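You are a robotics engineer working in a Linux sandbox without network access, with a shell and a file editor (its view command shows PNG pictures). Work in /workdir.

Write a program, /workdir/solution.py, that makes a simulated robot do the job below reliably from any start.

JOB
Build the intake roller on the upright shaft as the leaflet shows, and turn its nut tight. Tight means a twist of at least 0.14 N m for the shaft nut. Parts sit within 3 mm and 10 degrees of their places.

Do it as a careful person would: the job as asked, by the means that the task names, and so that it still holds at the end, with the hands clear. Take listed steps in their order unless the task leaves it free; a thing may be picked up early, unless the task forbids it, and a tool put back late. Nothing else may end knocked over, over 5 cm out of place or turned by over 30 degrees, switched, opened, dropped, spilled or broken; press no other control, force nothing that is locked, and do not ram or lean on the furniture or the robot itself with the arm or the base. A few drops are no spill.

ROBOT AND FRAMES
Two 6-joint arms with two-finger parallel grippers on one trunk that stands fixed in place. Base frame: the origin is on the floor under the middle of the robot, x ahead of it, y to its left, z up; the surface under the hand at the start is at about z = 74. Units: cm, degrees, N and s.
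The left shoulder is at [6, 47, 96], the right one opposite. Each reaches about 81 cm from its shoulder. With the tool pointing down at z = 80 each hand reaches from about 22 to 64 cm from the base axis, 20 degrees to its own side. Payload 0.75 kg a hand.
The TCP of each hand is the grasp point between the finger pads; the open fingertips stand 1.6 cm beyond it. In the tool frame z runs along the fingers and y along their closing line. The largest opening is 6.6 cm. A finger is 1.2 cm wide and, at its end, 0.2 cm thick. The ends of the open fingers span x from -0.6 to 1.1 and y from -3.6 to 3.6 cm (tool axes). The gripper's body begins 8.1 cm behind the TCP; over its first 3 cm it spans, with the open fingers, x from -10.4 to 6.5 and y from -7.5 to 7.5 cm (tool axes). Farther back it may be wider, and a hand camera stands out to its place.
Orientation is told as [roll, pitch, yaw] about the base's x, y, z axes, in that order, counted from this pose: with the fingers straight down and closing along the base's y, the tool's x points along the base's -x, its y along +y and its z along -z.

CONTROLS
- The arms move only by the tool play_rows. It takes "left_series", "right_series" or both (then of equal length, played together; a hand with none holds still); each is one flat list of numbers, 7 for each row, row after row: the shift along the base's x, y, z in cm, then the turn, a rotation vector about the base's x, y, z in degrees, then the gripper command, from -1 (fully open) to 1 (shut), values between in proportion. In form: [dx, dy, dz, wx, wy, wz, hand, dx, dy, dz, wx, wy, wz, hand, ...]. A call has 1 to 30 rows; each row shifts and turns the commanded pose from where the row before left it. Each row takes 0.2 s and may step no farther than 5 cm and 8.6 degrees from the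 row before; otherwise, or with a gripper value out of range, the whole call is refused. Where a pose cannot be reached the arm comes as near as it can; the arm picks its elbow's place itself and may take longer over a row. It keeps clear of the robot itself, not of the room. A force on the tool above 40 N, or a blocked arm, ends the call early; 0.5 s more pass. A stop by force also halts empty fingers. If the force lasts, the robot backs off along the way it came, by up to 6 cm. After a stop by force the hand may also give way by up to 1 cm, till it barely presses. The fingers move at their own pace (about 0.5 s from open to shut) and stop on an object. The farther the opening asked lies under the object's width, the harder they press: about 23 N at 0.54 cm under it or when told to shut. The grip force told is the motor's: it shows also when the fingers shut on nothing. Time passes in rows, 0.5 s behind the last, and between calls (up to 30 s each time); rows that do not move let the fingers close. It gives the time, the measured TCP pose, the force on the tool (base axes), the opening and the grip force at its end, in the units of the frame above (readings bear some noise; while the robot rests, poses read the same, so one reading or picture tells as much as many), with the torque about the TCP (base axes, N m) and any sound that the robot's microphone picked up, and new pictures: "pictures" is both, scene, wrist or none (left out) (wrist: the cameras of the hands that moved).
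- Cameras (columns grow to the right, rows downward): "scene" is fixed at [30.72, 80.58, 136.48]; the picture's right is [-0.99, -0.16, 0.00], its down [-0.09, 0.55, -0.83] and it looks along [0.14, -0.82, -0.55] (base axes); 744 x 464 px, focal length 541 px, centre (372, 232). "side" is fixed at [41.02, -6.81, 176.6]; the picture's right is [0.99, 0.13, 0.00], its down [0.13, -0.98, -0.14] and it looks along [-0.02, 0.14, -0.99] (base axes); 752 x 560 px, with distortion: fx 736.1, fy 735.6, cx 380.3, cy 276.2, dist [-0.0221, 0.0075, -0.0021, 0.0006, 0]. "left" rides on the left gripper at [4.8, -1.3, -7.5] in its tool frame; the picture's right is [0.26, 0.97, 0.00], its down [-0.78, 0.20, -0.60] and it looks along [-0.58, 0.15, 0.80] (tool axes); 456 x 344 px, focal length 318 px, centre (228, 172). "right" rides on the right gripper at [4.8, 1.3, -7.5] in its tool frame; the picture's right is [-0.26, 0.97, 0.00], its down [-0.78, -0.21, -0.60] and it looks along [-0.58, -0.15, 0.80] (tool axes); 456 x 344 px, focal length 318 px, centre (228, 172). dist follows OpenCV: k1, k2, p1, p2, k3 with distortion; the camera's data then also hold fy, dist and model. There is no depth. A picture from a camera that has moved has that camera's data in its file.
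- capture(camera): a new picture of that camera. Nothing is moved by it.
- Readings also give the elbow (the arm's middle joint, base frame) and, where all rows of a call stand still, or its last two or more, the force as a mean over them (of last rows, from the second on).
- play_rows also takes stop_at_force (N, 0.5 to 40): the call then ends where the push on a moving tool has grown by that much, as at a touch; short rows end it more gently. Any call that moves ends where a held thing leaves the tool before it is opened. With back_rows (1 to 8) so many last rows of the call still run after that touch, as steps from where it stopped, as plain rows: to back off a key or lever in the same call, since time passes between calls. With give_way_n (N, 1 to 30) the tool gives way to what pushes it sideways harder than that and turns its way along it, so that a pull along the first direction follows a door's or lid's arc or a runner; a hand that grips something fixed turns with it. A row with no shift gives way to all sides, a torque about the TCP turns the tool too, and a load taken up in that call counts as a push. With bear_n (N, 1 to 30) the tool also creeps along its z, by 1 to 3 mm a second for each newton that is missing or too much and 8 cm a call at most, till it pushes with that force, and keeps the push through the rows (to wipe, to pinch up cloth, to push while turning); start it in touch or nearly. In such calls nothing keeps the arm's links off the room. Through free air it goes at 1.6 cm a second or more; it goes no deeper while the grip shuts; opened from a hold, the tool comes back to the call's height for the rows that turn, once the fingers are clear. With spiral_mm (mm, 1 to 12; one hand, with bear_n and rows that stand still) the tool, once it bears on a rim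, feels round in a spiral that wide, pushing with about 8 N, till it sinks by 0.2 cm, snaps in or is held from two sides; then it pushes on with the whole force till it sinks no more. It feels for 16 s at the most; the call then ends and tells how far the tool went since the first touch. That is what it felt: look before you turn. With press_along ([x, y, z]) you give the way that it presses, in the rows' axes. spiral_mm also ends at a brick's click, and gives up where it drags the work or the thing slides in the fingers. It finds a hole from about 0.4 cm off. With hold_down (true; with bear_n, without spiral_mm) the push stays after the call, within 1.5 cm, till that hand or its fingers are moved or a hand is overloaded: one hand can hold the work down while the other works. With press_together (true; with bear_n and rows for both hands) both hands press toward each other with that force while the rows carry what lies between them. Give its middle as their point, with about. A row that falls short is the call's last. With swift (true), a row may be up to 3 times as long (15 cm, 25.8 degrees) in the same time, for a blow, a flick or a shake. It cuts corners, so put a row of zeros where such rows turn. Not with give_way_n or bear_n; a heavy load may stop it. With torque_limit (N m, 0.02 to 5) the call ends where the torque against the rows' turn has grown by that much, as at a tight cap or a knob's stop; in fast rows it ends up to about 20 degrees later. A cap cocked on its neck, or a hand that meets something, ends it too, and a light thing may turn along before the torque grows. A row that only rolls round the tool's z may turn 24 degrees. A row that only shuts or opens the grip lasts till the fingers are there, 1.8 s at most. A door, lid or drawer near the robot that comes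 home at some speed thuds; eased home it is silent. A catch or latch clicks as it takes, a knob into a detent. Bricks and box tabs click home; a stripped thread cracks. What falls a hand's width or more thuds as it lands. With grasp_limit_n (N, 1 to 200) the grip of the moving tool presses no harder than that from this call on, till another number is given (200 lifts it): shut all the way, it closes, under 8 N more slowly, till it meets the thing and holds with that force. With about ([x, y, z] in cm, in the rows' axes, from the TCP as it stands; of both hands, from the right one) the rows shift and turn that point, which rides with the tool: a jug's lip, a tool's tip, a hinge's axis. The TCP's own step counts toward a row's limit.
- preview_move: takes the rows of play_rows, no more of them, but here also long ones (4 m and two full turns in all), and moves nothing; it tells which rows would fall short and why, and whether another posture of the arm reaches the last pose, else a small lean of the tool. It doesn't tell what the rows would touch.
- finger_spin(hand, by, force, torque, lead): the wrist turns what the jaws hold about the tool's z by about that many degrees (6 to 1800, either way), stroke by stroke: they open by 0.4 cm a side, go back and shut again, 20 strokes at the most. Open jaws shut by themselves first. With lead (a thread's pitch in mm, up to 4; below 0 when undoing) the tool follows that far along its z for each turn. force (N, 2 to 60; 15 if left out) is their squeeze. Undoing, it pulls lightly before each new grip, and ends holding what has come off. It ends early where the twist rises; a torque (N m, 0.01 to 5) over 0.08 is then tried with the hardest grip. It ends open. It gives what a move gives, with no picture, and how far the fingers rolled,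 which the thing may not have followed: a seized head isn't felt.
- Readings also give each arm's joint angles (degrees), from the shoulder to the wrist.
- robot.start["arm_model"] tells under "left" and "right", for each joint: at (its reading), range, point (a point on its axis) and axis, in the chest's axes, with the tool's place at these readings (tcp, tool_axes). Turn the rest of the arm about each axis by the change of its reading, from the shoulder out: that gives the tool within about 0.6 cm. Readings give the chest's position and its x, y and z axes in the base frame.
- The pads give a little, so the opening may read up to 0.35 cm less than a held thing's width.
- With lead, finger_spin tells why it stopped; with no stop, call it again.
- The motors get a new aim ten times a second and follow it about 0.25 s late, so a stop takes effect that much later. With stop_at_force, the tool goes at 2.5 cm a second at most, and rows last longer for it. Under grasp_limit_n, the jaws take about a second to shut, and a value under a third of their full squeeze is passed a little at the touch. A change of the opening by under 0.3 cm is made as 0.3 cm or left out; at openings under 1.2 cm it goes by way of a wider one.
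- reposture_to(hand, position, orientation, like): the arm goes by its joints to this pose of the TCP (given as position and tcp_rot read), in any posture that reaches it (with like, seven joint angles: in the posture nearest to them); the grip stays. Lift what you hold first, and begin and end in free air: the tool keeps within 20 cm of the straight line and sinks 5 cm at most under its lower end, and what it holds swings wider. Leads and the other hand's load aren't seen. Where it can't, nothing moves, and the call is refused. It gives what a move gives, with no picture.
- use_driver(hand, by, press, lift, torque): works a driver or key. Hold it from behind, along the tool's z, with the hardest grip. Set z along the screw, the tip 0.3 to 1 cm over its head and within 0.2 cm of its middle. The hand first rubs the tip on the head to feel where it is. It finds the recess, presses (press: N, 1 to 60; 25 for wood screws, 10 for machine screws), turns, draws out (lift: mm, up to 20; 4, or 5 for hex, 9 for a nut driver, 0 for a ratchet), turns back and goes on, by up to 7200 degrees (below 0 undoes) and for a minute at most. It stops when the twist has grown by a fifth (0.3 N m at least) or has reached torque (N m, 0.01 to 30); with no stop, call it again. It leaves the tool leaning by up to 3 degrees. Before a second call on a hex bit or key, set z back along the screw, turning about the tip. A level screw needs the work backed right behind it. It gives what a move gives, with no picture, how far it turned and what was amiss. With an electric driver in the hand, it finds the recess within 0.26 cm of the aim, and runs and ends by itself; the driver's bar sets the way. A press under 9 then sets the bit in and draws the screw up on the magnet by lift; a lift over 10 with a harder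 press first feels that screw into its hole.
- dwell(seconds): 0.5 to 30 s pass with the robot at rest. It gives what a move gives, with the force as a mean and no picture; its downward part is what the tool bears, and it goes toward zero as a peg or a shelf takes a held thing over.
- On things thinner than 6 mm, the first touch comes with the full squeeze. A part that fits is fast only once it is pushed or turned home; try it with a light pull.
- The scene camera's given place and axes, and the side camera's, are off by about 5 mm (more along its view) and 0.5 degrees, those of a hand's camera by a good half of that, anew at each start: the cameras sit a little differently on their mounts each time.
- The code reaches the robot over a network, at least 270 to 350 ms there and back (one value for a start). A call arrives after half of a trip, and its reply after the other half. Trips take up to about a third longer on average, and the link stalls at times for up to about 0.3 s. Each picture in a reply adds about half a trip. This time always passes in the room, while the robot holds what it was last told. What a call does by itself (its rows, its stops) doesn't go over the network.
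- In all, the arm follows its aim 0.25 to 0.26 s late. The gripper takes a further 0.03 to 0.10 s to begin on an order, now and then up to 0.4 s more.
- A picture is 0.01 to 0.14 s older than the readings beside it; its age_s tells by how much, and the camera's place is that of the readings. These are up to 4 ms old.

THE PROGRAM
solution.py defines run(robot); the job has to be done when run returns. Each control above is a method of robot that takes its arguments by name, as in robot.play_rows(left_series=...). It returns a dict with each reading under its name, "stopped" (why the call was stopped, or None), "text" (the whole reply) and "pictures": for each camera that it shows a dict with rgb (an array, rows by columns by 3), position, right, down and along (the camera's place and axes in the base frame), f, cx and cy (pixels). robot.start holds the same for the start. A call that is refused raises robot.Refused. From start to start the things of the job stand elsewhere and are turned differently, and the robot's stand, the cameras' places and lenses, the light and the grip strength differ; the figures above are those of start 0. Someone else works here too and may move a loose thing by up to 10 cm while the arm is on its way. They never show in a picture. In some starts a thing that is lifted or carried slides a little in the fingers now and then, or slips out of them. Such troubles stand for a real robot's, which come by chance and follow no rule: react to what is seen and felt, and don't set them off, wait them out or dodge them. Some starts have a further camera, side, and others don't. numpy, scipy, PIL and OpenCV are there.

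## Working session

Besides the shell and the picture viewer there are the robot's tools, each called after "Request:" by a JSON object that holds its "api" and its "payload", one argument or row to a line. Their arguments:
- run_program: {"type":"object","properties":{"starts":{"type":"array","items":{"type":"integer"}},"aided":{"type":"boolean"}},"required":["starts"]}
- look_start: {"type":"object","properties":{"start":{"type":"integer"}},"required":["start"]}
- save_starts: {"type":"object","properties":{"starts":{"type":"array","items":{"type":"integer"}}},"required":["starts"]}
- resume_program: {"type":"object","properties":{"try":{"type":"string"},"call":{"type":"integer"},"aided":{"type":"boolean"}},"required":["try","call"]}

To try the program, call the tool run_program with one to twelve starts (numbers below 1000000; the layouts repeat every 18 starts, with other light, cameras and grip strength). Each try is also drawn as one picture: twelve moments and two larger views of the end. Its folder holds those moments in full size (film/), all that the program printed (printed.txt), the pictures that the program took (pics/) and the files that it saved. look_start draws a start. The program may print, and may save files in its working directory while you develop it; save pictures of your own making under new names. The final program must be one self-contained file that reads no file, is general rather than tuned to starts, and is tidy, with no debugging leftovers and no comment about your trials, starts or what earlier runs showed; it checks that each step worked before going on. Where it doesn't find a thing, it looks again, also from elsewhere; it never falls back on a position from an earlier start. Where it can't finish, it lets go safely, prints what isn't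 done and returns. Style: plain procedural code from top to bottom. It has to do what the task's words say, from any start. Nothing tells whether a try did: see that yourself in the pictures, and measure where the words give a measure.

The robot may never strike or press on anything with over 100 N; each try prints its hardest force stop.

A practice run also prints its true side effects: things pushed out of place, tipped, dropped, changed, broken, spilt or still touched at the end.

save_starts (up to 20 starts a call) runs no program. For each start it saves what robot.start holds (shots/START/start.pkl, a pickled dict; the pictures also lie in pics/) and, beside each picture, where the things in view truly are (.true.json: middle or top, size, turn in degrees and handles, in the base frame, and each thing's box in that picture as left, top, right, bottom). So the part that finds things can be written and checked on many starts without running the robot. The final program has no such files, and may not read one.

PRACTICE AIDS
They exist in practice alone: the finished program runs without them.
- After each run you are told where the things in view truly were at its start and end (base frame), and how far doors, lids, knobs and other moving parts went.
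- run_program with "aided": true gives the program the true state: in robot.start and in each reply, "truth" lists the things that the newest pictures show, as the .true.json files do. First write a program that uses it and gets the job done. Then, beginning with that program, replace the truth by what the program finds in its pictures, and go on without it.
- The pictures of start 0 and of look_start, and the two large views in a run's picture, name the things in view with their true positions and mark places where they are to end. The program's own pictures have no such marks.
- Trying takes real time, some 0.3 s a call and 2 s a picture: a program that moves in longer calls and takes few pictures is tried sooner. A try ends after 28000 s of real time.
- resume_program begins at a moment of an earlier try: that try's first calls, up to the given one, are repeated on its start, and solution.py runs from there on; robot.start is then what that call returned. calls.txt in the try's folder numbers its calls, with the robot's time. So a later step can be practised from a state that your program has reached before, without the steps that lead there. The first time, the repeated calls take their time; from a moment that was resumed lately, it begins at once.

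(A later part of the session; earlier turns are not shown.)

```bash
cd /workdir && cat src/f_steps.py
```

```text
# ---------------------------------------------------------------- looking round
# Poses for the left arm as x, y, z, heading and lean; the right arm's are their mirror image.

SURVEY = [(26, 34, 104, 0, -12), (38, 34, 103, -15, -15), (36, 26, 100, 30, 22), (44, 22, 100, -20, 0),
          (42, 14, 100, -40, 28), (42, 22, 101, -110, -8), (42, 8, 100, -70, 10), (35, 13, 104, -30, -12),
          (30, 2, 101, 20, 5), (21, 4, 103, -10, -20), (21, 22, 103, 0, -22)]
SURVEY_SHIFTS = [(0, 0, 0), (-2, 6, 3)]
WORK_AREA = (30, 42)


def survey(robot, arms, shift):
    """Pictures of the whole table by both hands, which begin and end at home."""
    views = []
    for arm in arms:
        arm["grip"] = OPEN
        for x, y, z, heading, lean in SURVEY:
            place = np.add((x, y, z), shift) * [1, arm["sign"], 1]
            play(robot, arm, [pose(place, leaning(heading * arm["sign"], lean))])
            views.append(look(robot, arm))
        play(robot, arm, [home(arm)])
    return views


def get_to_know(robot, arms, scene):
    """Calibrate the arms, and find the table, the stand, the leaflet and the parts."""
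    for arm in arms:
        reposture(robot, arm, home(arm))
    views = []
    for shift in SURVEY_SHIFTS:
        views += survey(robot, arms, shift)
        for arm in arms:
            own = [view for view in views if view["side"] == arm["side"]]
            arm["clear"], arm["wood"] = clear_of_fingers(own), table_tint(own)
            for view in own:
                view["clear"], view["wood"] = arm["clear"], arm["wood"]
        scene["table"], spots = calibrate(arms, views)
        _pk.dump((arms, [slim(v) for v in views]), open('survey.pkl', 'wb'))  #DEV
        say('table', scene['table'], len(spots), *[(a['offsets'], a['shift'], a['mount'][:3, 3]) for a in arms])
        scene["shaft"] = find_stand(views, scene["table"])
        if scene["shaft"] is not None:
            break
    else:
        raise Trouble("the shaft was not found")
    scene["last seen"] = scene["shaft"][:3, 3]
    scene["leaflets"] = [find_leaflet(scene, spots, aside) for aside in (-58, 0, 58)]
    scene["bare"] = bare_places(views, scene)
    scene["builder"] = min(arms, key=lambda arm: np.linalg.norm(arm["shoulder"] - scene["shaft"][:3, 3]))
    take_stock(views, scene, MARKS, scene["shaft"][:2, 3], WORK_AREA)
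    say('back', [(f[:2, 3].round(1).tolist(), round(yaw_of(f)), round(h)) for f, h in scene['leaflets']], 'bare', len(scene['bare']), 'found', [(p['kind'], *p['frame'][:2, 3].round(1).tolist()) for p in scene['loose']])


def measure_shaft(robot, arms, scene):
    """Measure the shaft's tip and the turn of its flats from close by, in the postures in which it is built up."""
    arm = scene["builder"]
    take_turn(robot, arms, arm, scene)
    tip = carry(scene["shaft"], SHAFT_TIP * UP)
    heading = bearing_of(arm, tip)
    views = []
    for roll, least in ((0, 5), (55, 5), (0, 30), (-55, 5), (25, 15), (-25, 15)):
        tools = [pose(tip + 2.2 * UP, leaning(heading, lean) @ about(2, roll)) @ pose([1.0, 0, -1.5])
                 for lean in range(least, 50, 5)]
        tool = next((tool for tool in tools if joints_for(arm, tool)[2] > 40), None)
        if tool is None:
            raise Trouble("the shaft cannot be reached")
        travel(robot, arm, scene, tool)
        views.append(look(robot, arm))
    frame, _ = fit(views, "shaft", scene["shaft"], lattice((0.5, 0.06), (0.5, 0.06), 0, 0, 0, (30, 10)), [0.5, 0.5, 0.1, 0, 0, 100])
    frame, support = fit(views, "shaft", frame, lattice((0.1, 0.05), (0.1, 0.05), (0.3, 0.06), 0, 0, (6, 3)), [0.3, 0.3, 0.2, 0, 0, 100])
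    say('shaft', frame[:3, 3] - scene['shaft'][:3, 3], frame[:3, 3], yaw_of(frame), support); [keep(v, 'shaft', frame) for v in views]
    if support < 0.35:
        raise Mishap("the shaft's tip was not made out")
    scene["shaft"] = frame
    nut = {"kind": "nut", "frame": np.eye(4)}
    rooms = [(len(turning_room(arm, scene, held_by(nut, 0, lean), 60)), -lean) for lean in range(5, 41, 5)]
    scene["nut lean"] = -max(rooms)[1]
    say('nut lean', rooms)


def look_round(robot, arms, scene, point, distances, swings=(0, 70, -70)):
    """Pictures of a point from several sides, by the arm that gets to most of them, or else by the nearer one."""
    plans = []
    for arm in sorted(arms, key=lambda arm: np.linalg.norm(arm["shoulder"] - point) - 8 * (arm is scene["builder"])):
        tools = [vantage(arm, scene, point, distances, swing) for swing in swings]
        plans.append((arm, [tool for tool in tools if tool is not None and allowed(robot, arm, tool)]))
        if len(plans[-1][1]) == len(swings):
            break
    arm, tools = max(plans, key=lambda plan: len(plan[1]))
    take_turn(robot, arms, arm, scene)
    arm["grip"], views = OPEN, []
    for tool in tools:
        travel(robot, arm, scene, tool)
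        views.append(look(robot, arm))
    return views


def look_at_shaft(robot, arms, scene, height, swings):
    views = look_round(robot, arms, scene, carry(scene["shaft"], height * UP), (13, 16, 19, 22, 25, 28), swings)
    for view in views:
        view["shaft"] = scene["shaft"][:3, 3]
        study(view, 0)
    return views


def find_on_shaft(robot, arms, scene, kind):
    """The pose of a part that is on the shaft or hangs on its tip. None if it isn't seen there."""
    found = [(None, 0.4)]
    for swing in (0, -50):
        for view in look_at_shaft(robot, arms, scene, stack_top(scene) + 1, [swing]):
            frame, rate = fit_threaded(view, kind, scene)
            say('on shaft?', kind, 'rate %.2f' % rate, None if frame is None else frame[:3, 3] - on_shaft(scene, stack_top(scene))[:3, 3]); keep(view, kind, on_shaft(scene, stack_top(scene)) if frame is None else frame)
            if rate > 0.4 and (kind == "nut" or is_seated(scene, frame)):
                return frame
            found.append((frame, rate))
    views = look_at_shaft(robot, arms, scene, SHAFT_TIP, (0, 70, -70))
    found += [fit_threaded(view, kind, scene) for view in views]
    if views:
        found.append(rated(views, kind, *fit_any_way(views, kind, scene["shaft"][:3, 3], scene["shaft"][2, 3] + HEX_TOP - 0.9)))
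        say('on tip?', [round(f[1], 2) for f in found], tilt_of(kind, found[-1][0]), middle_of(kind, found[-1][0]) - scene['shaft'][:3, 3]); keep(views[0], kind, found[-1][0])
    return max(found, key=lambda f: f[1])[0]


def find_again(robot, arms, scene, kind, views, middle, size):
    """Take stock from the views, and look closely at all that has the colour of a missing part, however it may lie."""
    take_stock(views, scene, [other for other in MARKS if other != kind], middle, size)
    places = [place for _, place in blobs(views, kind, middle, size, scene["table"])]
    for place in [place for place in places if not is_accounted_for(scene, kind, place)][:4]:
        near = look_round(robot, arms, scene, place + UP, (15, 18, 21, 24, 28)) if missing(scene, kind) > 0 else []
        if near:
            frame, support = fit_any_way(near, kind, place, scene["table"])
            say('EXAMINE', kind, place, middle_of(kind, frame) - place, 'tilt %.0f' % tilt_of(kind, frame), round(support, 2), len(near)); keep(near[0], kind, frame)
            if stands(scene, kind, frame):
                place = np.r_[middle_of(kind, frame)[:2], scene["table"]]
                frame, support = fit_near(near, kind, pose(place))
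            if support > 0.55 and not is_accounted_for(scene, kind, middle_of(kind, frame)):
                scene["loose"].insert(0, {"kind": kind, "frame": frame})


def search(robot, arms, scene, kind):
    """Find the missing parts of a kind: round the place where one was last, then, if none is known, all over the table."""
    def known():
        return any(part["kind"] == kind for part in scene["loose"])

    if missing(scene, kind) > 0:
        point = np.r_[scene["last seen"][:2], scene["table"]]
        find_again(robot, arms, scene, kind, look_round(robot, arms, scene, point, (27, 31, 35)), point[:2], (16, 16))
    for shift in SURVEY_SHIFTS:
        if not known():
            say('SURVEY')
            for arm in arms:
                go_home(robot, arm, scene)
            find_again(robot, arms, scene, kind, survey(robot, arms, shift), scene["shaft"][:2, 3], WORK_AREA)
    if not known():
        raise Trouble("the %s was not found" % kind)


def take_turn(robot, arms, arm, scene):
    """Clear the table for one arm."""
    for other in arms:
        if other is not arm:
            go_home(robot, other, scene)


# ---------------------------------------------------------------- picking up and setting down

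def forget(scene, part):
    scene["loose"] = [other for other in scene["loose"] if other is not part]
    scene["last seen"] = part["frame"][:3, 3]


def see_part(robot, arm, part, reach):
    """Measure a loose part anew from close by. Gives whether it was made out."""
    kind, view = part["kind"], look(robot, arm)
    frame, support = fit_near([view], kind, part["frame"], reach)
    say('see', kind, frame[:3, 3] - part['frame'][:3, 3], round(support, 2)); keep(view, kind, frame)
    if support > 0.5:
        part["frame"] = frame
    return support > 0.5


def see_load(robot, arm):
    """Measure how the part sits in the hand. Gives how far it has shifted there, or None if it isn't made out."""
    load, view = arm["load"], look(robot, arm)
    before = view["tool"] @ load["held"]
    frame, support = fit_held(view, load["kind"], before)
    say('load', load['kind'], (np.linalg.inv(view['tool']) @ frame - load['held'])[:3, 3], turn_of(frame[:3, :3] @ before[:3, :3].T) @ view['tool'][:3, :3], round(support, 2), 'held', load['held'][:3, 3], arm['width']); keep(view, load['kind'], frame)
    if support < 0.45:
        return None
    load["held"] = np.linalg.inv(view["tool"]) @ frame
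    return np.linalg.norm(frame[:3, 3] - before[:3, 3])


def check_load(robot, arm):
    moved = see_load(robot, arm)
    if moved is None:
        raise Mishap("the %s sits askew in the hand" % arm["load"]["kind"])
    return moved


def pick(robot, arm, scene, part, heading, lean):
    kind, standing = part["kind"], stands(scene, part["kind"], part["frame"])
    say('PICK', kind, arm['side'], round(wrap(heading)), lean, 'tilt %.0f' % tilt_of(kind, part['frame']))

    def tool_for(rise):
        headings = headings_for(kind, part["frame"]) if kind == "star" or lies(part["frame"]) else []
        nearest = min(headings, key=lambda other: abs(wrap(other - heading)), default=heading)
        return shifted(grasp_pose(part["frame"], kind, nearest, lean), rise * UP)

    set_opening(arm, opening_for(kind))
    in_line = shifted(tool_for(4), -4 * np.tan(np.radians(max(lean - 10, 0))) * about(2, heading)[:, 0])
    roomy = clearance(arm, scene, joints_for(arm, in_line), hand_boxes(opening_for(kind)), obstacles(scene, part)) > 1.5
    travel(robot, arm, scene, in_line if roomy and in_line[0, 3] > min(tool_for(4)[0, 3], DECK_EDGE + 14) else tool_for(4))
    forget(scene, part)
    for reach, rises in ((0.8, []), (0.4, [3.2, SHAPES[kind]["height"] + 0.5])):
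        for rise in rises:
            steer(robot, arm, tool_for(rise))
        if not see_part(robot, arm, part, reach):
            raise Mishap("the %s is not where it was" % kind)
    for rise in (1.1, 0.5, 0):
        left = steer(robot, arm, tool_for(rise))
        if np.linalg.norm(left) > 0.35:
            left = steer(robot, arm, tool_for(rise), learn=0.3)
        if left[2] < -0.7:
            raise Mishap("the fingers met something at the %s" % kind)
    if np.linalg.norm(left) > 0.2:
        steer(robot, arm, tool_for(0))
    shut(robot, arm, 20)
    if not holds(arm, kind):
        raise Mishap("the fingers missed the %s" % kind)
    if standing:
        see_part(robot, arm, part, 0.5)
    held = np.linalg.inv(true_tool(arm)) @ part["frame"]
    held[1, 3] -= middle_of(kind, held)[1] - np.clip(middle_of(kind, held)[1], -0.12, 0.12)
    arm["load"] = {"kind": kind, "held": held}
    height = middle_of(kind, part["frame"])[2] - scene["table"]
    go_up(robot, arm, 4 if height < COLLAR_TOP + 0.5 else SHAFT_TIP + 3 - height)
    see_load(robot, arm)


def set_down(robot, arm, scene):
    """Put the held part on a free place, as upright as the hand can turn it."""
    load, kind = arm["load"], arm["load"]["kind"]
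    spot = resting_pose(arm, scene, kind, load["held"], true_tool(arm)[:3, 3])
    if spot is None:
        raise Trouble("there is no place to set the %s down" % kind)
    travel(robot, arm, scene, shifted(on_table(kind, load["held"], *spot), 4 * UP))
    seen = see_load(robot, arm) is not None
    tool = on_table(kind, load["held"], *spot)
    frame = tool @ load["held"]
    say('SET DOWN', kind, spot[0], 'tilt %.0f' % tilt_of(kind, frame), seen)
    for height in (2.5, 1.3, 0.6, 0 if seen else 0.3):
        steer(robot, arm, shifted(tool, height * UP), learn=0.6 * (height > 0.5))
    let_go(robot, arm, opening_for(kind))
    scene["last seen"] = spot[0]
    if seen and tilt_of(kind, frame) < 5 and frame[2, 2] > 0:
        scene["loose"].insert(0, {"kind": kind, "frame": pose(spot[0], about(2, yaw_of(frame)))})
    go_up(robot, arm, 5)


def fetch(robot, arms, scene, kind):
    """Get a part into the builder's hand. One that doesn't stand, or is out of its reach, is first put elsewhere."""
    builder = scene["builder"]
    for _ in range(6):
        search(robot, arms, scene, kind)
        take_turn(robot, arms, builder, scene)
        parts = [part for part in scene["loose"] if part["kind"] == kind]
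        fallen = [part for part in parts if not stands(scene, kind, part["frame"])]
        plans = [(*plan, k) for k, part in enumerate(parts) if not fallen for plan in direct_grasps(builder, scene, part)]
        for _, heading, lean, k in sorted(plans, reverse=True):
            if allowed(robot, builder, grasp_pose(parts[k]["frame"], kind, heading, lean)):
                return pick(robot, builder, scene, parts[k], heading, lean)
        go_home(robot, builder, scene)
        part = (fallen + parts)[0]
        arm, heading, lean = relay_grasp(robot, arms, scene, part)
        pick(robot, arm, scene, part, heading, lean)
        set_down(robot, arm, scene)
    raise Trouble("the %s cannot be set up within reach" % kind)


# ---------------------------------------------------------------- building

def bring_over_tip(robot, arm, scene, yaw):
    """Bring the held part to just above the shaft's tip, in line with it. Gives the tool's pose for a height and a yaw."""
    def tool_for(height, turned=yaw):
        return on_shaft(scene, height, turned) @ np.linalg.inv(arm["load"]["held"])

    travel(robot, arm, scene, tool_for(SHAFT_TIP + 2))
    for _ in range(4):
        check_load(robot, arm)
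        for rise in (1.5, 1.0, 0.5):
            steer(robot, arm, tool_for(SHAFT_TIP + rise))
        moved = check_load(robot, arm)
        left = steer(robot, arm, tool_for(SHAFT_TIP + (0.1 if moved < 0.15 else 2)))
        if moved < 0.15 and np.hypot(*left[:2]) < 0.15:
            break
        steer(robot, arm, tool_for(SHAFT_TIP + 2))
    return tool_for


def load_height(arm, scene):
    return (true_tool(arm) @ arm["load"]["held"])[2, 3] - scene["shaft"][2, 3]


def slide_on(robot, arm, scene):
    """Thread the held part over the tip, lower it as far as the hand can follow, and let it go."""
    kind = arm["load"]["kind"]
    placing = best_yaw(arm, scene, kind, arm["load"]["held"])
    if placing is None:
        raise Mishap("the %s has shifted too far in the hand" % kind)
    seat = stack_top(scene)
    for twist in (0, 4, -4, None):
        if twist is None:
            raise Mishap("the %s does not go onto the shaft" % kind)
        tool_for = bring_over_tip(robot, arm, scene, placing[1] + twist)
        for height in np.linspace(SHAFT_TIP - 0.4, max(HEX_TOP - 0.9, seat), 5):
            if steer(robot, arm, tool_for(height), learn=0.3 * (height > HEX_TOP + 0.5))[2] < -0.6:
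                break
        check_load(robot, arm)
        say('entered', load_height(arm, scene))
        if load_height(arm, scene) < HEX_TOP - 0.2:
            break
        go_up(robot, arm, SHAFT_TIP + 2 - load_height(arm, scene))
    boxes, balls = hand_boxes(FULL_OPENING)[:len(BODY)], obstacles(dict(scene, stack=[]))
    while height > seat + 0.1:
        height = max(height - 1.2, seat + 0.05)
        if clearance(arm, scene, joints_for(arm, tool_for(height)), boxes, balls) < 0.7:
            break
        if steer(robot, arm, tool_for(height), learn=0)[2] < -0.6:
            break
    say('release', load_height(arm, scene), seat)
    let_go(robot, arm, opening_for(kind))
    rise_clear(robot, arm, scene)


def rise_clear(robot, arm, scene):
    """Go straight up till the fingers are above the shaft, or clear of the things on the table."""
    tool = true_tool(arm)
    at_shaft = np.linalg.norm((tool[:3, 3] - scene["shaft"][:3, 3])[:2]) < 4.5
    go_up(robot, arm, (scene["shaft"][2, 3] + SHAFT_TIP + 3.3 if at_shaft else scene["table"] + 6) - tool[2, 3])


def start_nut(robot, arm, scene):
    """Set the held nut on the thread, turn it as far as the hand can go, and let it go.
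    It is never carried off again: a nut that has caught would draw the shaft out of its stand."""
    yaws = turning_room(arm, scene, arm["load"]["held"], 180)
    if not len(yaws):
        raise Mishap("the nut has shifted too far in the hand")
    tool_for = bring_over_tip(robot, arm, scene, yaws[0])
    for aside in [(0, 0, 0), (0.2, 0, 0), (-0.2, 0, 0), (0, 0.2, 0), (0, -0.2, 0), (0, 0, 0)]:
        for height in (SHAFT_TIP + 0.1, NUT_START - 0.05, NUT_START - 0.3):
            steer(robot, arm, shifted(tool_for(height), aside), learn=0)
        check_load(robot, arm)
        say('nut set', (true_tool(arm) @ arm["load"]["held"])[:3, 3] - on_shaft(scene, NUT_START)[:3, 3], len(yaws))
        if load_height(arm, scene) < NUT_START + 0.1:
            break
    follow(robot, arm, [joints_for(arm, shifted(tool_for(NUT_START - 0.3, yaw), aside)) for yaw in yaws[1:]])
    steer(robot, arm, shifted(tool_for(NUT_START, yaws[-1]), aside), learn=0)
    let_go(robot, arm, opening_for("nut"))
    rise_clear(robot, arm, scene)


def nut_height(robot, arm, scene, expected):
    """The height of the nut on the shaft, seen between the open fingers."""
    view = look(robot, arm)
    view["clear"] = np.ones_like(view["clear"])
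    frame, support = fit([view], "nut", on_shaft(scene, expected), lattice(0, 0, (0.4, 0.04), 0, 0, 0), [0.03, 0.03, 1, 2, 2, 0])
    say('nut at', frame[:3, 3] - scene['shaft'][:3, 3], round(support, 2)); keep(view, 'nut', frame)
    if support < 0.4:
        raise Mishap("the nut is not on the shaft")
    return frame[2, 3] - scene["shaft"][2, 3]


def nut_stroke(robot, arm, tools, force, step):
    """Grip the nut at the first pose and turn it through the others, so many at a time, till it resists.
    Then let go and turn back. Gives the angle turned and the greatest twist felt."""
    for rise in (0, 0.15, 0.3, None):
        if rise is None:
            raise Mishap("the fingers miss the nut")
        for _ in range(4):
            if np.linalg.norm(steer(robot, arm, shifted(tools[0], rise * UP), learn=0.4)) < 0.15:
                break
        shut(robot, arm, force)
        if abs(arm["width"] - NUT_GRIP) < 0.13:
            break
        say('REGRIP', arm['width'])
        let_go(robot, arm, opening_for("nut"))
    path, done, twist, width = [joints_for(arm, shifted(tool, rise * UP)) for tool in tools], 0, 0.0, arm["width"]
    while done < len(path) - 1 and (twist < SEATED or done < 2) and arm["width"] > width - 0.07:
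        follow(robot, arm, path[done + 1:done + step + 1])
        done, twist = min(done + step, len(path) - 1), max(twist, arm["twist"] / -tools[0][2, 2])
        say('  turned %d twist %.2f' % (done * YAW_STEP, arm["twist"] / -tools[0][2, 2]), 'err', 10 * (tools[done] - true_tool(arm))[:3, 3], arm['width'], 'grip', arm['squeeze'])
    if arm["width"] <= width - 0.07:
        twist = max(twist, SEATED)
    dev_probe(robot, arm, step < 9)  #DEV
    let_go(robot, arm, opening_for("nut"))
    follow(robot, arm, path[done - 1::-1])
    return done * YAW_STEP, twist


def tighten(robot, arm, scene, height):
    """Run the nut down, then give it short strokes on which the hardest grip slips. Gives the twist that it bears."""
    held = held_by({"kind": "nut", "frame": np.eye(4)}, 0, scene["nut lean"]) @ pose(0.03 * UP)
    yaws = turning_room(arm, scene, held, 180)
    middle = yaws[len(yaws) // 2 - 1:][:3]

    def tools(level, some):
        return [on_shaft(scene, level, yaw) @ np.linalg.inv(held) for yaw in some]

    set_opening(arm, opening_for("nut"))
    travel(robot, arm, scene, tools(height + 2, yaws)[0])
    for rise in (1.3, 0.6, 0.1):
        steer(robot, arm, tools(height + rise, yaws)[0])
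    since_seen, twists = 360.0, [0.0] * int(height < stack_top(scene) + 0.15)
    for _ in range(120):
        if since_seen >= 360:
            height, since_seen = nut_height(robot, arm, scene, height), 0.0
        near_seat = height < stack_top(scene) + 0.3
        if len(twists) == 1:
            follow(robot, arm, [joints_for(arm, tool) for tool in tools(height, yaws[yaws >= middle[0]])])
        if twists:
            twists.append(nut_stroke(robot, arm, tools(height, middle), HARD_GRIP, 1)[1])
            if len(twists) >= 7 and np.median(twists[-5:]) > TIGHT + 0.02 or len(twists) > 24:
                break
            if len(twists) >= 4 and max(twists[-3:]) < SEATED:
                follow(robot, arm, [joints_for(arm, tool) for tool in tools(height, yaws[yaws >= middle[0]][::-1])])
                twists = []
            continue
        if height > NUT_START - 0.15:
            angle, twist = nut_stroke(robot, arm, tools(height, yaws[:1]) + tools(height - 0.2, yaws[1:]), 15, 30)
        else:
            angle, twist = nut_stroke(robot, arm, tools(height, yaws), HARD_GRIP, 3 if near_seat else 30)
        height, since_seen = height - PITCH * angle / 360, since_seen + angle
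        if near_seat and twist >= SEATED:
            twists = [twist]
    height = nut_height(robot, arm, scene, height)
    rise_clear(robot, arm, scene)
    if height > stack_top(scene) + 0.2:
        raise Mishap("the nut has not come down on the bearing")
    if max(twists, default=0) < TIGHT:
        raise Mishap("the nut is not tight")
    return max(twists)


def recover(robot, arms, scene):
    """After a mishap: leave on the shaft what is on it, lift the hands clear, and set down what they still hold."""
    for arm in arms:
        load = arm["load"]
        if load is not None:
            scene["last seen"] = true_tool(arm)[:3, 3]
        if load is None or not holds(arm, load["kind"]) or is_threaded(scene, load["kind"], true_tool(arm) @ load["held"]):
            let_go(robot, arm, min(arm["width"] + 1.8, FULL_OPENING) if arm["width"] > 1 else 4)
        rise_clear(robot, arm, scene)
        if arm["load"] is not None:
            set_down(robot, arm, scene)


def add_part(robot, arms, scene, kind):
    """Put the next part on the shaft and see that it has come to its place; the nut is also turned tight."""
    builder, seat = scene["builder"], stack_top(scene)
    maybe_on = shaken = False
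    for attempt in range(12):
        scene["whim"] = 0.15 * attempt
        try:
            if shaken:
                recover(robot, arms, scene)
            frame = find_on_shaft(robot, arms, scene, kind) if maybe_on else None
            if frame is not None:
                threaded = kind == "nut" and is_threaded(scene, kind, frame)
                if threaded:
                    take_turn(robot, arms, builder, scene)
                    twist = tighten(robot, builder, scene, frame[2, 3] - scene["shaft"][2, 3])
                    print("The nut bears a twist of %.2f N m." % twist)
                if threaded or is_seated(scene, frame):
                    scene["stack"].append({"kind": kind, "frame": on_shaft(scene, seat)})
                    return
                scene["loose"].insert(0, {"kind": kind, "frame": frame})
            maybe_on = shaken = False
            fetch(robot, arms, scene, kind)
            maybe_on = True
            (start_nut if kind == "nut" else slide_on)(robot, builder, scene)
        except Mishap as mishap:
            print("Trying again: %s." % mishap)
            say('MISHAP', mishap); dev_truth(robot)
            shaken = True
    raise Trouble("the %s could not be put in its place" % kind)
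```

```bash
cd /workdir && cat t32.py && python3 t32.py 030 2>&1 | cut -c1-220 | head -80; cat src/dev.py | sed -n 40,88p
```

```text
import glob,re,sys
for d in sorted(glob.glob('/workdir/runs/%s_*'%sys.argv[1])):
    out=[]; tw=[]; lean=''; g=0; sets=[]; rg=0
    for l in open(d+'/dbg.txt'):
        if l.startswith('nut lean'): r=eval(l[9:]); lean=max(r)
        if l.startswith('nut set'): sets.append(l.split(']')[0].split()[-1])
        if l.startswith('REGRIP'): rg+=1
        if l.startswith('  turned'): tw.append(float(l.split()[3])); g=l.split()[-1]
        if l.startswith('    truth'):
            t=dict(eval(l[l.index('['):l.index(']')+1])); ref=t.get('belt pulley',t.get('roller bearing'))
            out.append('%s:%.2f'%('%d'%((t['shaft nut']-ref)%360) if 'shaft nut' in t and ref is not None else '?',max(tw))); tw=[]
        if l.startswith('nut at'): h=l.split(']')[0].split()[-1]; tw=[]
    if out: print(d[-3:],lean,'grip',g,'set',*sets,'regrip',rg,'h',h,*out[-8:])
105 (9, -15) grip 33.0 set -0.02 regrip 0 h 16.4 217:0.05 174:0.13 163:0.19 163:0.27 162:0.23 162:0.21 162:0.25 162:0.27
110 (9, -5) grip 33.2 set 0.05 regrip 0 h 16.41 110:0.05 292:0.17 283:0.19 275:0.24 275:0.26 275:0.29 275:0.32 276:0.27
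112 (9, -20) grip 27.9 set -0.06 regrip 0 h 16.42 15:0.05 355:0.18 354:0.14 355:0.24 354:0.19 351:0.16 351:0.15 352:0.17
113 (9, -30) grip 27.7 set -0.14 regrip 0 h 16.35 321:0.00 263:0.21 264:0.13 264:0.16 265:0.16 264:0.16 264:0.18 265:0.09
114 (9, -20) grip 31.4 set -0.12 regrip 0 h 16.35 317:0.04 238:0.11 231:0.19 223:0.28 223:0.25 224:0.22 223:0.24 224:0.23
119 (9, -5) grip 28.1 set 0.08 regrip 0 h 16.42 110:0.06 92:0.15 85:0.26 87:0.22 87:0.19 87:0.21 86:0.22 87:0.26
122 (9, -5) grip 33.2 set 0.09 regrip 0 h 16.36 76:0.03 348:0.21 341:0.28 340:0.20 342:0.22 341:0.25 342:0.23 342:0.27
123 (9, -15) grip 33.1 set -0.08 regrip 0 h 16.35 31:0.04 352:0.16 345:0.24 342:0.26 341:0.31 342:0.29 341:0.34 341:0.24
125 (9, -5) grip 31.8 set -0.05 regrip 0 h 16.43 45:0.06 348:0.18 339:0.26 335:0.26 335:0.26 336:0.29 336:0.33 336:0.29
t41 (9, -30) grip 22.9 set 0.07 regrip 0 h 16.46 263:0.14 263:0.14 264:0.13 263:0.14 260:0.19 261:0.10 261:0.17 261:0.25
t45 (9, -5) grip 22.0 set -0.16 regrip 0 h 16.45 343:0.09 166:0.11 155:0.19 154:0.21 156:0.18 155:0.19 151:0.21 151:0.26
t95 (9, -30) grip 29.0 set 0. regrip 0 h 16.43 266:0.17 267:0.19 268:0.13 267:0.14 267:0.16 268:0.14 268:0.17 268:0.14
    if not _f: _f.append(open('dbg.txt', 'w'))
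    if a and isinstance(a[0], str) and a[0][:3].isupper() and _SPY: a = a + ('@%d' % (_BASE[0] + len(_SPY[0].log) - 1), _tm.strftime('%H:%M'))
    print(*a, file=_f[0], flush=True)
np.set_printoptions(precision=2, suppress=True, linewidth=200)
KEEP = []
def keep(view, kind, frame):
    v = slim(view); v['rgb'] = cv2.imencode('.png', v['rgb'], [cv2.IMWRITE_PNG_COMPRESSION, 1])[1]; v['clear'] = np.packbits(v['clear'] > 0)
    KEEP.append((v, kind, frame)); say('   keep', len(KEEP) - 1)
def unkeep(v):
    rgb = cv2.imdecode(v['rgb'], 1)
    return dict(v, rgb=rgb, clear=np.unpackbits(v['clear'])[:rgb[..., 0].size].reshape(rgb.shape[:2]) > 0)
def checkpoint(robot, name, state):
    say('CHECKPOINT', name)
    _pk.dump(state, open('ck_%s.pkl' % name, 'wb'))
_BASE = [0]
def finish(robot):
    _pk.dump(KEEP, open('keep.pkl', 'wb')); robot.save()
def extra(r): return [l[:200] for l in r['text'].split('\n') if not l.startswith(('right_', 'chest', 'left_', 'time'))]
def slim(v): return {k: x for k, x in v.items() if k in ('rgb', 'f', 'side', 'wood', 'centre', 'clear', 'joints', 'tool', 'pose')}
def dev_probe(robot, arm, on):
    if on and 'truth' in robot.start:
        r = play(robot, arm, [], rest=1, pictures='both')
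        say('    truth', [(t['name'], t['yaw']) for t in r['truth'] if t['name'] in ('shaft nut', 'roller shaft', 'roller bearing', 'belt pulley')], 'twist %.2f' % arm['twist'])
def dev_undo(robot, arm, tools):
    if 'truth' not in robot.start: return
    say('UNDO')
    path = [joints_for(arm, t) for t in tools]
    follow(robot, arm, path[1:7]); steer(robot, arm, tools[6]); steer(robot, arm, tools[6]); shut(robot, arm, 40); dev_probe(robot, arm, True)
    for k in (5, 4, 3, 2, 1, 0, 1, 2, 3, 4, 5, 6, 7):
        follow(robot, arm, [path[k]]); say('  k', k, 'twist %.2f' % arm['twist']); dev_probe(robot, arm, True)
    let_go(robot, arm, opening_for('nut')); dev_probe(robot, arm, True)
def dev_truth(robot):
    if 'truth' in robot.start:
        r = robot.capture(camera='scene')
        say('TRUTH', [(t['name'], t['centre'], t['tilt']) for t in r.get('truth', []) if t['name'] in ('belt pulley', 'black spacer', 'green intake wheel', 'orange star wheel', 'roller bearing', 'shaft nut')])
NAMES = {'belt pulley': 'pulley', 'black spacer': 'spacer', 'green intake wheel': 'wheel', 'orange star wheel': 'star', 'roller bearing': 'bearing', 'shaft nut': 'nut'}
def dev_odd(robot, scene):
    """the true parts that are neither standing on the table nor seated"""
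    seen = {}
    for cam in ('scene',):
        for t in robot.capture(camera=cam).get('truth', []):
            if t['name'] in NAMES: seen[tuple(t['centre'])] = t
    odd = []
    for c, t in seen.items():
        k = NAMES[t['name']]; low = c[2] - SHAPES[k]['height'] / 2 - 74
        on = np.hypot(*(np.array(c) - scene['shaft'][:3, 3])[:2]) < 0.8
        if t['tilt'] > 4 and abs(t['tilt'] - 180) > 4 or t['tilt'] > 90 and k in ('bearing', 'nut') or (low > 0.25 and not on) or (on and low > stack_top(scene) + 0.3 and k != 'nut'): odd.append(t)
    return odd, list(seen.values())
DEV = []
```

```bash
cd /workdir && cat src/a_kin.py src/b_move.py src/g_main.py
```

```text
"""Build the intake roller on the upright hex shaft and turn its nut tight.

Units are cm, degrees and N. A pose is a 4 x 4 matrix in the base frame. The joints read some degrees
off, so both arms are first calibrated with their own cameras; from then on every pose is a true one.
"""
import cv2
import numpy as np
from scipy.optimize import least_squares
from scipy.spatial.transform import Rotation

UP = np.array([0.0, 0.0, 1.0])
TOOL_DOWN = np.diag([-1.0, 1.0, -1.0])
OPEN, SHUT = -1.0, 1.0
FULL_OPENING = 6.6
TABLE = 74.0
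USUAL_LAG = [[0.08, -0.4, 0.05, 0.1, 0.1, 0.15], [-0.08, -2.0, -0.8, -0.1, -0.45, -0.15]]
LEAST_MOVE = np.array([0.04, 0.25, 0.4, 0.2, 0.3, 0.25])


class Mishap(Exception):
    """A step went wrong and may be tried again."""


class Trouble(Exception):
    """The job cannot be finished."""


# ---------------------------------------------------------------- poses and kinematics

def turn(vector):
    return Rotation.from_rotvec(vector, degrees=True).as_matrix()


def turn_of(matrix):
    return Rotation.from_matrix(matrix).as_rotvec(degrees=True)


def pose(place, axes=np.eye(3)):
    result = np.eye(4)
    result[:3, :3], result[:3, 3] = axes, place
    return result


def shifted(frame, shift):
    return pose(frame[:3, 3] + shift, frame[:3, :3])


def carry(frame, points):
    return np.asarray(points) @ frame[:3, :3].T + frame[:3, 3]


def wrap(angle, period=360.0):
    return (angle + period / 2) % period - period / 2


def about(axis, angle):
    """The turn by an angle about the x, y or z axis (0, 1, 2)."""
    c, s = np.cos(np.radians(angle)), np.sin(np.radians(angle))
    i, j = (axis + 1) % 3, (axis + 2) % 3
    result = np.eye(3)
    result[i, i], result[i, j], result[j, i], result[j, j] = c, -s, s, c
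    return result


def leaning(heading, lean):
    """Tool axes with a level closing line and the fingers leaning towards the heading."""
    return about(2, heading) @ about(1, -lean) @ TOOL_DOWN


def make_arm(start, side):
    model = start["arm_model"][side]
    points = np.array(model["point"]) + start["chest position"]
    tcp = np.array(model["tcp"]) + start["chest position"]
    shoulder, elbow, wrist = points[1], points[3], points[5]
    arm = {"side": side, "sign": np.sign(shoulder[1]), "shoulder": shoulder,
           "links": [np.linalg.norm(b - a) for a, b in ((shoulder, elbow), (elbow, wrist), (wrist, tcp))],
           "offsets": np.zeros(6), "shift": np.zeros(3), "mount": np.eye(4), "clear": None, "wood": None,
           "lag": np.array(USUAL_LAG), "way": np.full(6, 0.5), "unsure": True, "grip": OPEN, "load": None}
    take_reading(arm, start)
    arm["aim"] = arm["read"]
    arm["camera"] = np.linalg.inv(arm["read"]) @ camera_pose(start["pictures"][side])
    return arm


def forward(arm, joints):
    """The tool pose and the elbow for: heading, shoulder, elbow, forearm roll, wrist, tool roll."""
    upper, fore, hand = arm["links"]
    axes = about(2, joints[0]) @ about(1, joints[1])
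    elbow = arm["shoulder"] + upper * axes[:, 2]
    axes = axes @ about(1, joints[2])
    wrist = elbow + fore * axes[:, 2]
    axes = axes @ about(2, joints[3]) @ about(1, joints[4]) @ about(2, joints[5])
    return pose(wrist + hand * axes[:, 2], axes), elbow


def inverse(arm, tool):
    """The joints for a tool pose, elbow up; the elbow's bend is 0 where the pose is out of reach."""
    upper, fore, hand = arm["links"]
    x, y, z = tool[:3, 3] - hand * tool[:3, 2] - arm["shoulder"]
    bend = np.arccos(np.clip((x * x + y * y + z * z - upper ** 2 - fore ** 2) / (2 * upper * fore), -1, 1))
    shoulder = np.arctan2(np.hypot(x, y), z) - np.arctan2(fore * np.sin(bend), upper + fore * np.cos(bend))
    joints = np.degrees([np.arctan2(y, x), shoulder, bend])
    m = (about(2, joints[0]) @ about(1, joints[1] + joints[2])).T @ tool[:3, :3]
    wrist = [np.arctan2(m[1, 2], m[0, 2]), np.arccos(np.clip(m[2, 2], -1, 1)), np.arctan2(m[2, 1], -m[2, 0])]
    return np.r_[joints, np.degrees(wrist)]


def tool_at(arm, joints):
    """The true tool pose at these joint readings."""
    return shifted(forward(arm, joints + arm["offsets"])[0], arm["shift"])


def joints_for(arm, tool):
    """The joint readings at a true tool pose."""
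    return inverse(arm, shifted(tool, -arm["shift"])) - arm["offsets"]


def true_tool(arm):
    return tool_at(arm, inverse(arm, arm["read"]))


def camera_pose(picture):
    axes = np.array([picture["right"], picture["down"], picture["along"]]).T
    return pose(picture["position"], Rotation.from_matrix(axes).as_matrix())


# ---------------------------------------------------------------- moving

def take_reading(arm, reply):
    side = arm["side"]
    axes = Rotation.from_euler("xyz", reply[side + "_tcp_rot"], degrees=True).as_matrix() @ TOOL_DOWN
    arm["read"] = pose(reply[side + "_position"], axes)
    arm["angles"] = list(reply[side + "_joint angles"])
    arm["width"] = reply[side + "_width"]
    arm["twist"] = -np.dot(reply[side + "_moment"], axes[:, 2])
    arm["force"] = np.array(reply.get(side + "_mean force", reply[side + "_ft_force"]))  #DEV
    arm["squeeze"] = reply[side + "_gripper_force"]  #DEV


def holds(arm, kind):
    return abs(arm["width"] + 0.12 - 2 * SHAPES[kind]["radius"]) < 0.45


def play(robot, arm, aims, speed=4.0, rest=0, **options):
    """Lead the commanded pose through the aims, then rest for some rows. Gives the last reply."""
    rows, last = [], arm["aim"]
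    for aim in aims:
        step = np.r_[aim[:3, 3] - last[:3, 3], turn_of(aim[:3, :3] @ last[:3, :3].T)]
        count = int(max(1, np.ceil(np.linalg.norm(step[:3]) / speed), np.ceil(np.linalg.norm(step[3:]) / 8.4)))
        rows += [np.r_[step / count, arm["grip"]]] * count
        last = aim
    rows += [np.r_[np.zeros(6), arm["grip"]]] * rest
    for first in range(0, len(rows), 30):
        series = {arm["side"] + "_series": np.concatenate(rows[first:first + 30]).tolist()}
        reply = robot.play_rows(**series, **options)
        take_reading(arm, reply)
        if reply["stopped"] or "out of reach" in reply["text"]:
            say('STOPPED', reply['stopped'], extra(reply))
            arm["aim"] = forward(arm, inverse(arm, arm["read"]) + arm["lag"].mean(axis=0))[0]
            arm["unsure"] = True
            raise Mishap("the %s arm was stopped" % arm["side"])
    arm["aim"] = last
    if arm["load"] is not None and arm["width"] < 0.5:
        raise Mishap("the %s has left the hand" % arm["load"]["kind"])
    return reply


def reposture(robot, arm, aim):
    """Go to a commanded pose by the joints, which also makes the command known exactly."""
    angles = Rotation.from_matrix(aim[:3, :3] @ TOOL_DOWN).as_euler("xyz", degrees=True)
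    try:
        reply = robot.reposture_to(hand=arm["side"], position=aim[:3, 3].tolist(), orientation=angles.tolist(),
                                   like=arm["angles"])
    except robot.Refused:
        raise Mishap("the %s arm cannot take up its posture" % arm["side"]) from None
    take_reading(arm, reply)
    arm["aim"], arm["unsure"] = aim, False


def follow(robot, arm, path, **options):
    """Move through joint readings. Each joint's command leads by the lag that it has shown in that direction."""
    aims, last = [], inverse(arm, arm["read"])
    for joints in path:
        moving = abs(joints - last) > LEAST_MOVE
        arm["way"], last = np.where(moving, joints > last, arm["way"]), np.where(moving, joints, last)
        aims.append(forward(arm, joints + arm["way"] * arm["lag"][0] + (1 - arm["way"]) * arm["lag"][1])[0])
    play(robot, arm, aims, **options)


def steer(robot, arm, tool, learn=0.6):
    """A short move to a true pose; in free air the lags are learnt. Gives the shift that is left over."""
    goal = joints_for(arm, tool)
    now = inverse(arm, arm["read"])  #DEV
    follow(robot, arm, [goal], speed=2.0, rest=1)
    left = goal - inverse(arm, arm["read"])
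    say('  steer', goal - now, 'left', left, 'mm', 10 * (tool[:3, 3] - true_tool(arm)[:3, 3]), 'F', arm['force'], 'bend %.0f' % goal[2])
    arm["lag"] += learn * np.clip(left, -0.6, 0.6) * [arm["way"], 1 - arm["way"]]
    return tool[:3, 3] - true_tool(arm)[:3, 3]


def go_up(robot, arm, rise):
    """Go straight up, as far as the arm reaches."""
    tool = true_tool(arm)
    path = [joints_for(arm, shifted(tool, step * UP)) for step in np.linspace(0, rise, 2 + int(abs(rise) / 1.5))[1:]]
    if rise > 0.2:
        follow(robot, arm, [joints for joints in path if joints[2] > 20], rest=1)


def set_opening(arm, width):
    arm["grip"] = float(np.clip(1 - 2 * width / FULL_OPENING, OPEN, SHUT))


def shut(robot, arm, force):
    arm["grip"] = SHUT
    play(robot, arm, [], rest=2, grasp_limit_n=force)


def let_go(robot, arm, width):
    arm["load"] = None
    set_opening(arm, width)
    play(robot, arm, [], rest=2)


def look(robot, arm):
    """A picture of the arm's camera, with the camera's true pose."""
    picture = play(robot, arm, [], rest=1, pictures="wrist")["pictures"][arm["side"]]
    view = {"rgb": np.asarray(picture["rgb"]), "f": picture["f"], "side": arm["side"], "wood": arm["wood"],
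            "centre": np.array([picture["cx"], picture["cy"]]) - 0.5, "clear": arm["clear"],
            "joints": inverse(arm, camera_pose(picture) @ np.linalg.inv(arm["camera"]))}
    place_view(arm, view)
    return view


def place_view(arm, view):
    view["tool"] = tool_at(arm, view["joints"])
    view["pose"] = view["tool"] @ arm["mount"] @ arm["camera"]


# ---------------------------------------------------------------- the job

def insist(step, robot, arms, scene):
    for tries_left in (2, 1, 0):
        try:
            return step(robot, arms, scene)
        except Mishap as mishap:
            if not tries_left:
                raise Trouble(mishap) from None
            print("Trying again: %s." % mishap)


def park(robot, arms, scene):
    """Set down what the hands still hold, and take them away from the work."""
    recover(robot, arms, scene)
    for arm in arms:
        go_home(robot, arm, scene)


def run(robot):
    robot = Spy(robot)  #DEV
    arms = [make_arm(robot.start, side) for side in ("left", "right")]
    scene = {"loose": [], "stack": [], "strangers": {}, "whim": 0.0}
    try:
        insist(get_to_know, robot, arms, scene)
        insist(measure_shaft, robot, arms, scene)
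        for kind in ORDER:
            checkpoint(robot, str(len(scene["stack"])), (arms, scene))  #DEV
            add_part(robot, arms, scene, kind)
        print("The roller is built.")
    except (Trouble, robot.Refused) as trouble:
        print("Not done, as %s. Not yet in place: %s." % (trouble, ", ".join(ORDER[len(scene["stack"]):])))
    try:
        if "builder" in scene:
            insist(park, robot, arms, scene)
    except (Trouble, robot.Refused):
        print("Not done: the hands could not be taken away.")
    finish(robot)  #DEV
```

```bash
cd /workdir && for s in 41 113; do echo == $s; grep -v -E '^  steer|^   keep' runs/030_start$s/dbg.txt | tail -42 | cut -c1-150; done; grep -n -E 'NUT_|TIGHT|SEATED|HARD_GRIP|YAW_STEP|PITCH' src/d_vision.py src/d_wfind.py src/e_plan.py | head -20
```

```text
== 41
    truth [('belt pulley', 23.0), ('roller bearing', -96.0), ('shaft nut', -72.0), ('roller shaft', -94.0)] twist 0.12
  turned 7 twist 0.07 err [-0.91  1.87 -3.65] 2.52 grip 23.4
  turned 15 twist 0.13 err [ 0.24  1.1  -3.58] 2.52 grip 23.0
    truth [('belt pulley', 22.0), ('roller bearing', -96.0), ('shaft nut', -72.0), ('roller shaft', -95.0)] twist 0.07
  turned 7 twist 0.08 err [-1.05  1.9   1.5 ] 2.48 grip 23.5
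  turned 15 twist 0.18 err [0.66 0.44 1.4 ] 2.52 grip 23.0
    truth [('belt pulley', 23.0), ('roller bearing', -95.0), ('shaft nut', -72.0), ('roller shaft', -95.0)] twist 0.14
  turned 7 twist 0.09 err [-0.63  2.03  0.38] 2.52 grip 23.1
  turned 15 twist 0.14 err [1.42 0.43 0.04] 2.52 grip 23.2
    truth [('belt pulley', 22.0), ('roller bearing', -94.0), ('shaft nut', -72.0), ('roller shaft', -94.0)] twist 0.12
  turned 7 twist 0.04 err [-0.1   0.89 -0.98] 2.52 grip 22.9
  turned 15 twist 0.13 err [ 1.11  0.03 -1.17] 2.52 grip 22.7
    truth [('belt pulley', 23.0), ('roller bearing', -95.0), ('shaft nut', -72.0), ('roller shaft', -95.0)] twist 0.09
  turned 7 twist 0.12 err [-0.04  0.86 -1.16] 2.48 grip 22.7
  turned 15 twist 0.10 err [-0.3   1.13 -0.95] 2.52 grip 23.2
    truth [('belt pulley', 22.0), ('roller bearing', -95.0), ('shaft nut', -72.0), ('roller shaft', -95.0)] twist 0.09
  turned 7 twist 0.08 err [-0.86  1.95  0.08] 2.48 grip 22.9
  turned 15 twist 0.14 err [ 0.57  0.45 -0.41] 2.52 grip 23.0
    truth [('belt pulley', 22.0), ('roller bearing', -95.0), ('shaft nut', -75.0), ('roller shaft', -95.0)] twist 0.11
  turned 7 twist 0.14 err [-0.71  1.56 -1.42] 2.48 grip 22.9
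  turned 15 twist 0.12 err [ 0.62  0.22 -1.36] 2.52 grip 23.0
    truth [('belt pulley', 22.0), ('roller bearing', -95.0), ('shaft nut', -75.0), ('roller shaft', -95.0)] twist 0.11
  turned 7 twist 0.12 err [-0.64  1.44  0.55] 2.48 grip 23.0
  turned 15 twist 0.13 err [0.9  0.27 0.1 ] 2.52 grip 22.9
    truth [('belt pulley', 21.0), ('roller bearing', -95.0), ('shaft nut', -75.0), ('roller shaft', -95.0)] twist 0.10
  turned 7 twist 0.09 err [-0.82  1.62  0.92] 2.48 grip 22.9
  turned 15 twist 0.14 err [0.7  0.23 0.51] 2.52 grip 22.6
    truth [('belt pulley', 21.0), ('roller bearing', -95.0), ('shaft nut', -76.0), ('roller shaft', -94.0)] twist 0.10
  turned 7 twist 0.19 err [-1.19  1.95 -0.47] 2.48 grip 23.0
  turned 15 twist 0.12 err [ 0.96  0.63 -0.37] 2.52 grip 22.9
    truth [('belt pulley', 21.0), ('roller bearing', -95.0), ('shaft nut', -79.0), ('roller shaft', -95.0)] twist 0.10
  turned 7 twist 0.10 err [-0.8   1.47 -1.43] 2.48 grip 23.6
  turned 15 twist 0.10 err [ 0.11  0.65 -1.29] 2.52 grip 22.9
    truth [('belt pulley', 21.0), ('roller bearing', -94.0), ('shaft nut', -78.0), ('roller shaft', -95.0)] twist 0.14
  turned 7 twist 0.17 err [-1.33  1.79 -0.56] 2.48 grip 22.6
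  turned 15 twist 0.15 err [-0.04  0.71 -0.6 ] 2.52 grip 23.5
    truth [('belt pulley', 21.0), ('roller bearing', -95.0), ('shaft nut', -78.0), ('roller shaft', -95.0)] twist 0.17
  turned 7 twist 0.25 err [-1.22  1.92 -0.18] 2.48 grip 22.7
  turned 15 twist 0.14 err [0.33 0.79 0.04] 2.52 grip 22.9
    truth [('belt pulley', 21.0), ('roller bearing', -95.0), ('shaft nut', -78.0), ('roller shaft', -95.0)] twist 0.13
nut at [-0.01  0.   16.46] 0.8
travel 2 2.4 [ 24.  38. 106.]
== 113
    truth [('belt pulley', 27.0), ('roller bearing', -93.0), ('shaft nut', -147.0), ('roller shaft', -93.0)] twist -0.06
  turned 22 twist -0.05 err [ 0.9  -0.55  0.52] 2.47 grip 29.0
  turned 45 twist -0.07 err [ 1.31 -1.57  0.26] 2.47 grip 28.2
  turned 67 twist -0.08 err [ 0.12 -1.07  0.22] 2.47 grip 28.2
  turned 75 twist -0.07 err [ 0.16 -1.06  0.41] 2.47 grip 28.2
    truth [('belt pulley', 27.0), ('roller bearing', -94.0), ('shaft nut', 138.0), ('roller shaft', -93.0)] twist -0.01
nut at [ 0.   -0.01 16.42] 0.85
  turned 22 twist 0.03 err [ 0.55 -0.37  0.57] 2.47 grip 28.3
  turned 45 twist -0.06 err [ 1.26 -1.86 -1.35] 2.47 grip 28.3
  turned 67 twist 0.06 err [ 0.32 -0.31  0.2 ] 2.47 grip 28.2
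  turned 75 twist 0.03 err [ 0.59 -0.57  0.51] 2.47 grip 28.0
    truth [('belt pulley', 27.0), ('roller bearing', -93.0), ('shaft nut', 63.0), ('roller shaft', -93.0)] twist 0.03
  turned 22 twist 0.00 err [ 0.6  -0.26  0.09] 2.51 grip 27.6
  turned 45 twist -0.05 err [ 1.22 -0.76  0.06] 2.51 grip 28.4
  turned 67 twist 0.00 err [ 0.13 -0.2  -0.18] 2.51 grip 28.0
  turned 75 twist -0.02 err [ 0.17 -0.02 -0.16] 2.51 grip 27.7
    truth [('belt pulley', 27.0), ('roller bearing', -93.0), ('shaft nut', -12.0), ('roller shaft', -93.0)] twist -0.03
  turned 22 twist -0.02 err [ 0.63 -0.01  1.1 ] 2.47 grip 28.0
  turned 45 twist -0.03 err [ 1.43 -1.63  0.84] 2.47 grip 28.0
  turned 67 twist 0.07 err [ 0.24 -0.27  0.6 ] 2.47 grip 28.1
  turned 75 twist 0.21 err [ 0.19 -0.05  0.7 ] 2.49 grip 28.1
    truth [('belt pulley', 25.0), ('roller bearing', -95.0), ('shaft nut', -72.0), ('roller shaft', -95.0)] twist 0.16
  turned 7 twist 0.13 err [-0.39 -0.04  0.6 ] 2.47 grip 27.9
  turned 15 twist 0.06 err [ 0.42 -0.91  0.55] 2.51 grip 28.4
    truth [('belt pulley', 24.0), ('roller bearing', -96.0), ('shaft nut', -72.0), ('roller shaft', -95.0)] twist 0.09
  turned 7 twist 0.16 err [-0.25 -0.04  2.27] 2.47 grip 28.5
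  turned 15 twist 0.10 err [ 0.09 -0.85  1.77] 2.51 grip 28.0
    truth [('belt pulley', 24.0), ('roller bearing', -95.0), ('shaft nut', -72.0), ('roller shaft', -94.0)] twist 0.09
  turned 7 twist 0.13 err [-0.63  0.57 -0.9 ] 2.49 grip 28.0
  turned 15 twist 0.16 err [ 0.39 -0.43 -0.92] 2.51 grip 28.1
    truth [('belt pulley', 23.0), ('roller bearing', -96.0), ('shaft nut', -72.0), ('roller shaft', -95.0)] twist 0.12
  turned 7 twist 0.14 err [-0.62  0.59 -0.13] 2.47 grip 28.1
  turned 15 twist 0.16 err [-0.22 -0.03 -0.29] 2.51 grip 28.4
    truth [('belt pulley', 23.0), ('roller bearing', -96.0), ('shaft nut', -73.0), ('roller shaft', -95.0)] twist 0.08
  turned 7 twist 0.14 err [-0.9   0.74 -1.08] 2.47 grip 27.8
  turned 15 twist 0.18 err [-0.24 -0.21 -1.57] 2.51 grip 28.9
    truth [('belt pulley', 23.0), ('roller bearing', -95.0), ('shaft nut', -73.0), ('roller shaft', -94.0)] twist 0.17
  turned 7 twist 0.08 err [-0.68  0.38 -3.43] 2.49 grip 28.5
  turned 15 twist 0.09 err [-0.45  0.09 -3.44] 2.51 grip 27.7
    truth [('belt pulley', 22.0), ('roller bearing', -96.0), ('shaft nut', -73.0), ('roller shaft', -95.0)] twist 0.13
nut at [ 0.    0.01 16.35] 0.82
travel 2 2.4 [ 24.  38. 106.]
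src/d_vision.py:64:NUT_START, PITCH, HARD_GRIP = 17.2, 0.125, 40
src/d_vision.py:65:NUT_GRIP, SEATED, TIGHT = 2.48, 0.1, 0.14
src/e_plan.py:9:YAW_STEP = 7.5
src/e_plan.py:236:    yaws = np.arange(360, -360, -YAW_STEP)
src/e_plan.py:237:    rates = [rating(arm, scene, on_shaft(scene, NUT_START, yaw) @ np.linalg.inv(held), (0,), boxes, balls, 36)
src/e_plan.py:239:    for count in range(int(most / YAW_STEP) + 1, 6, -1):
```

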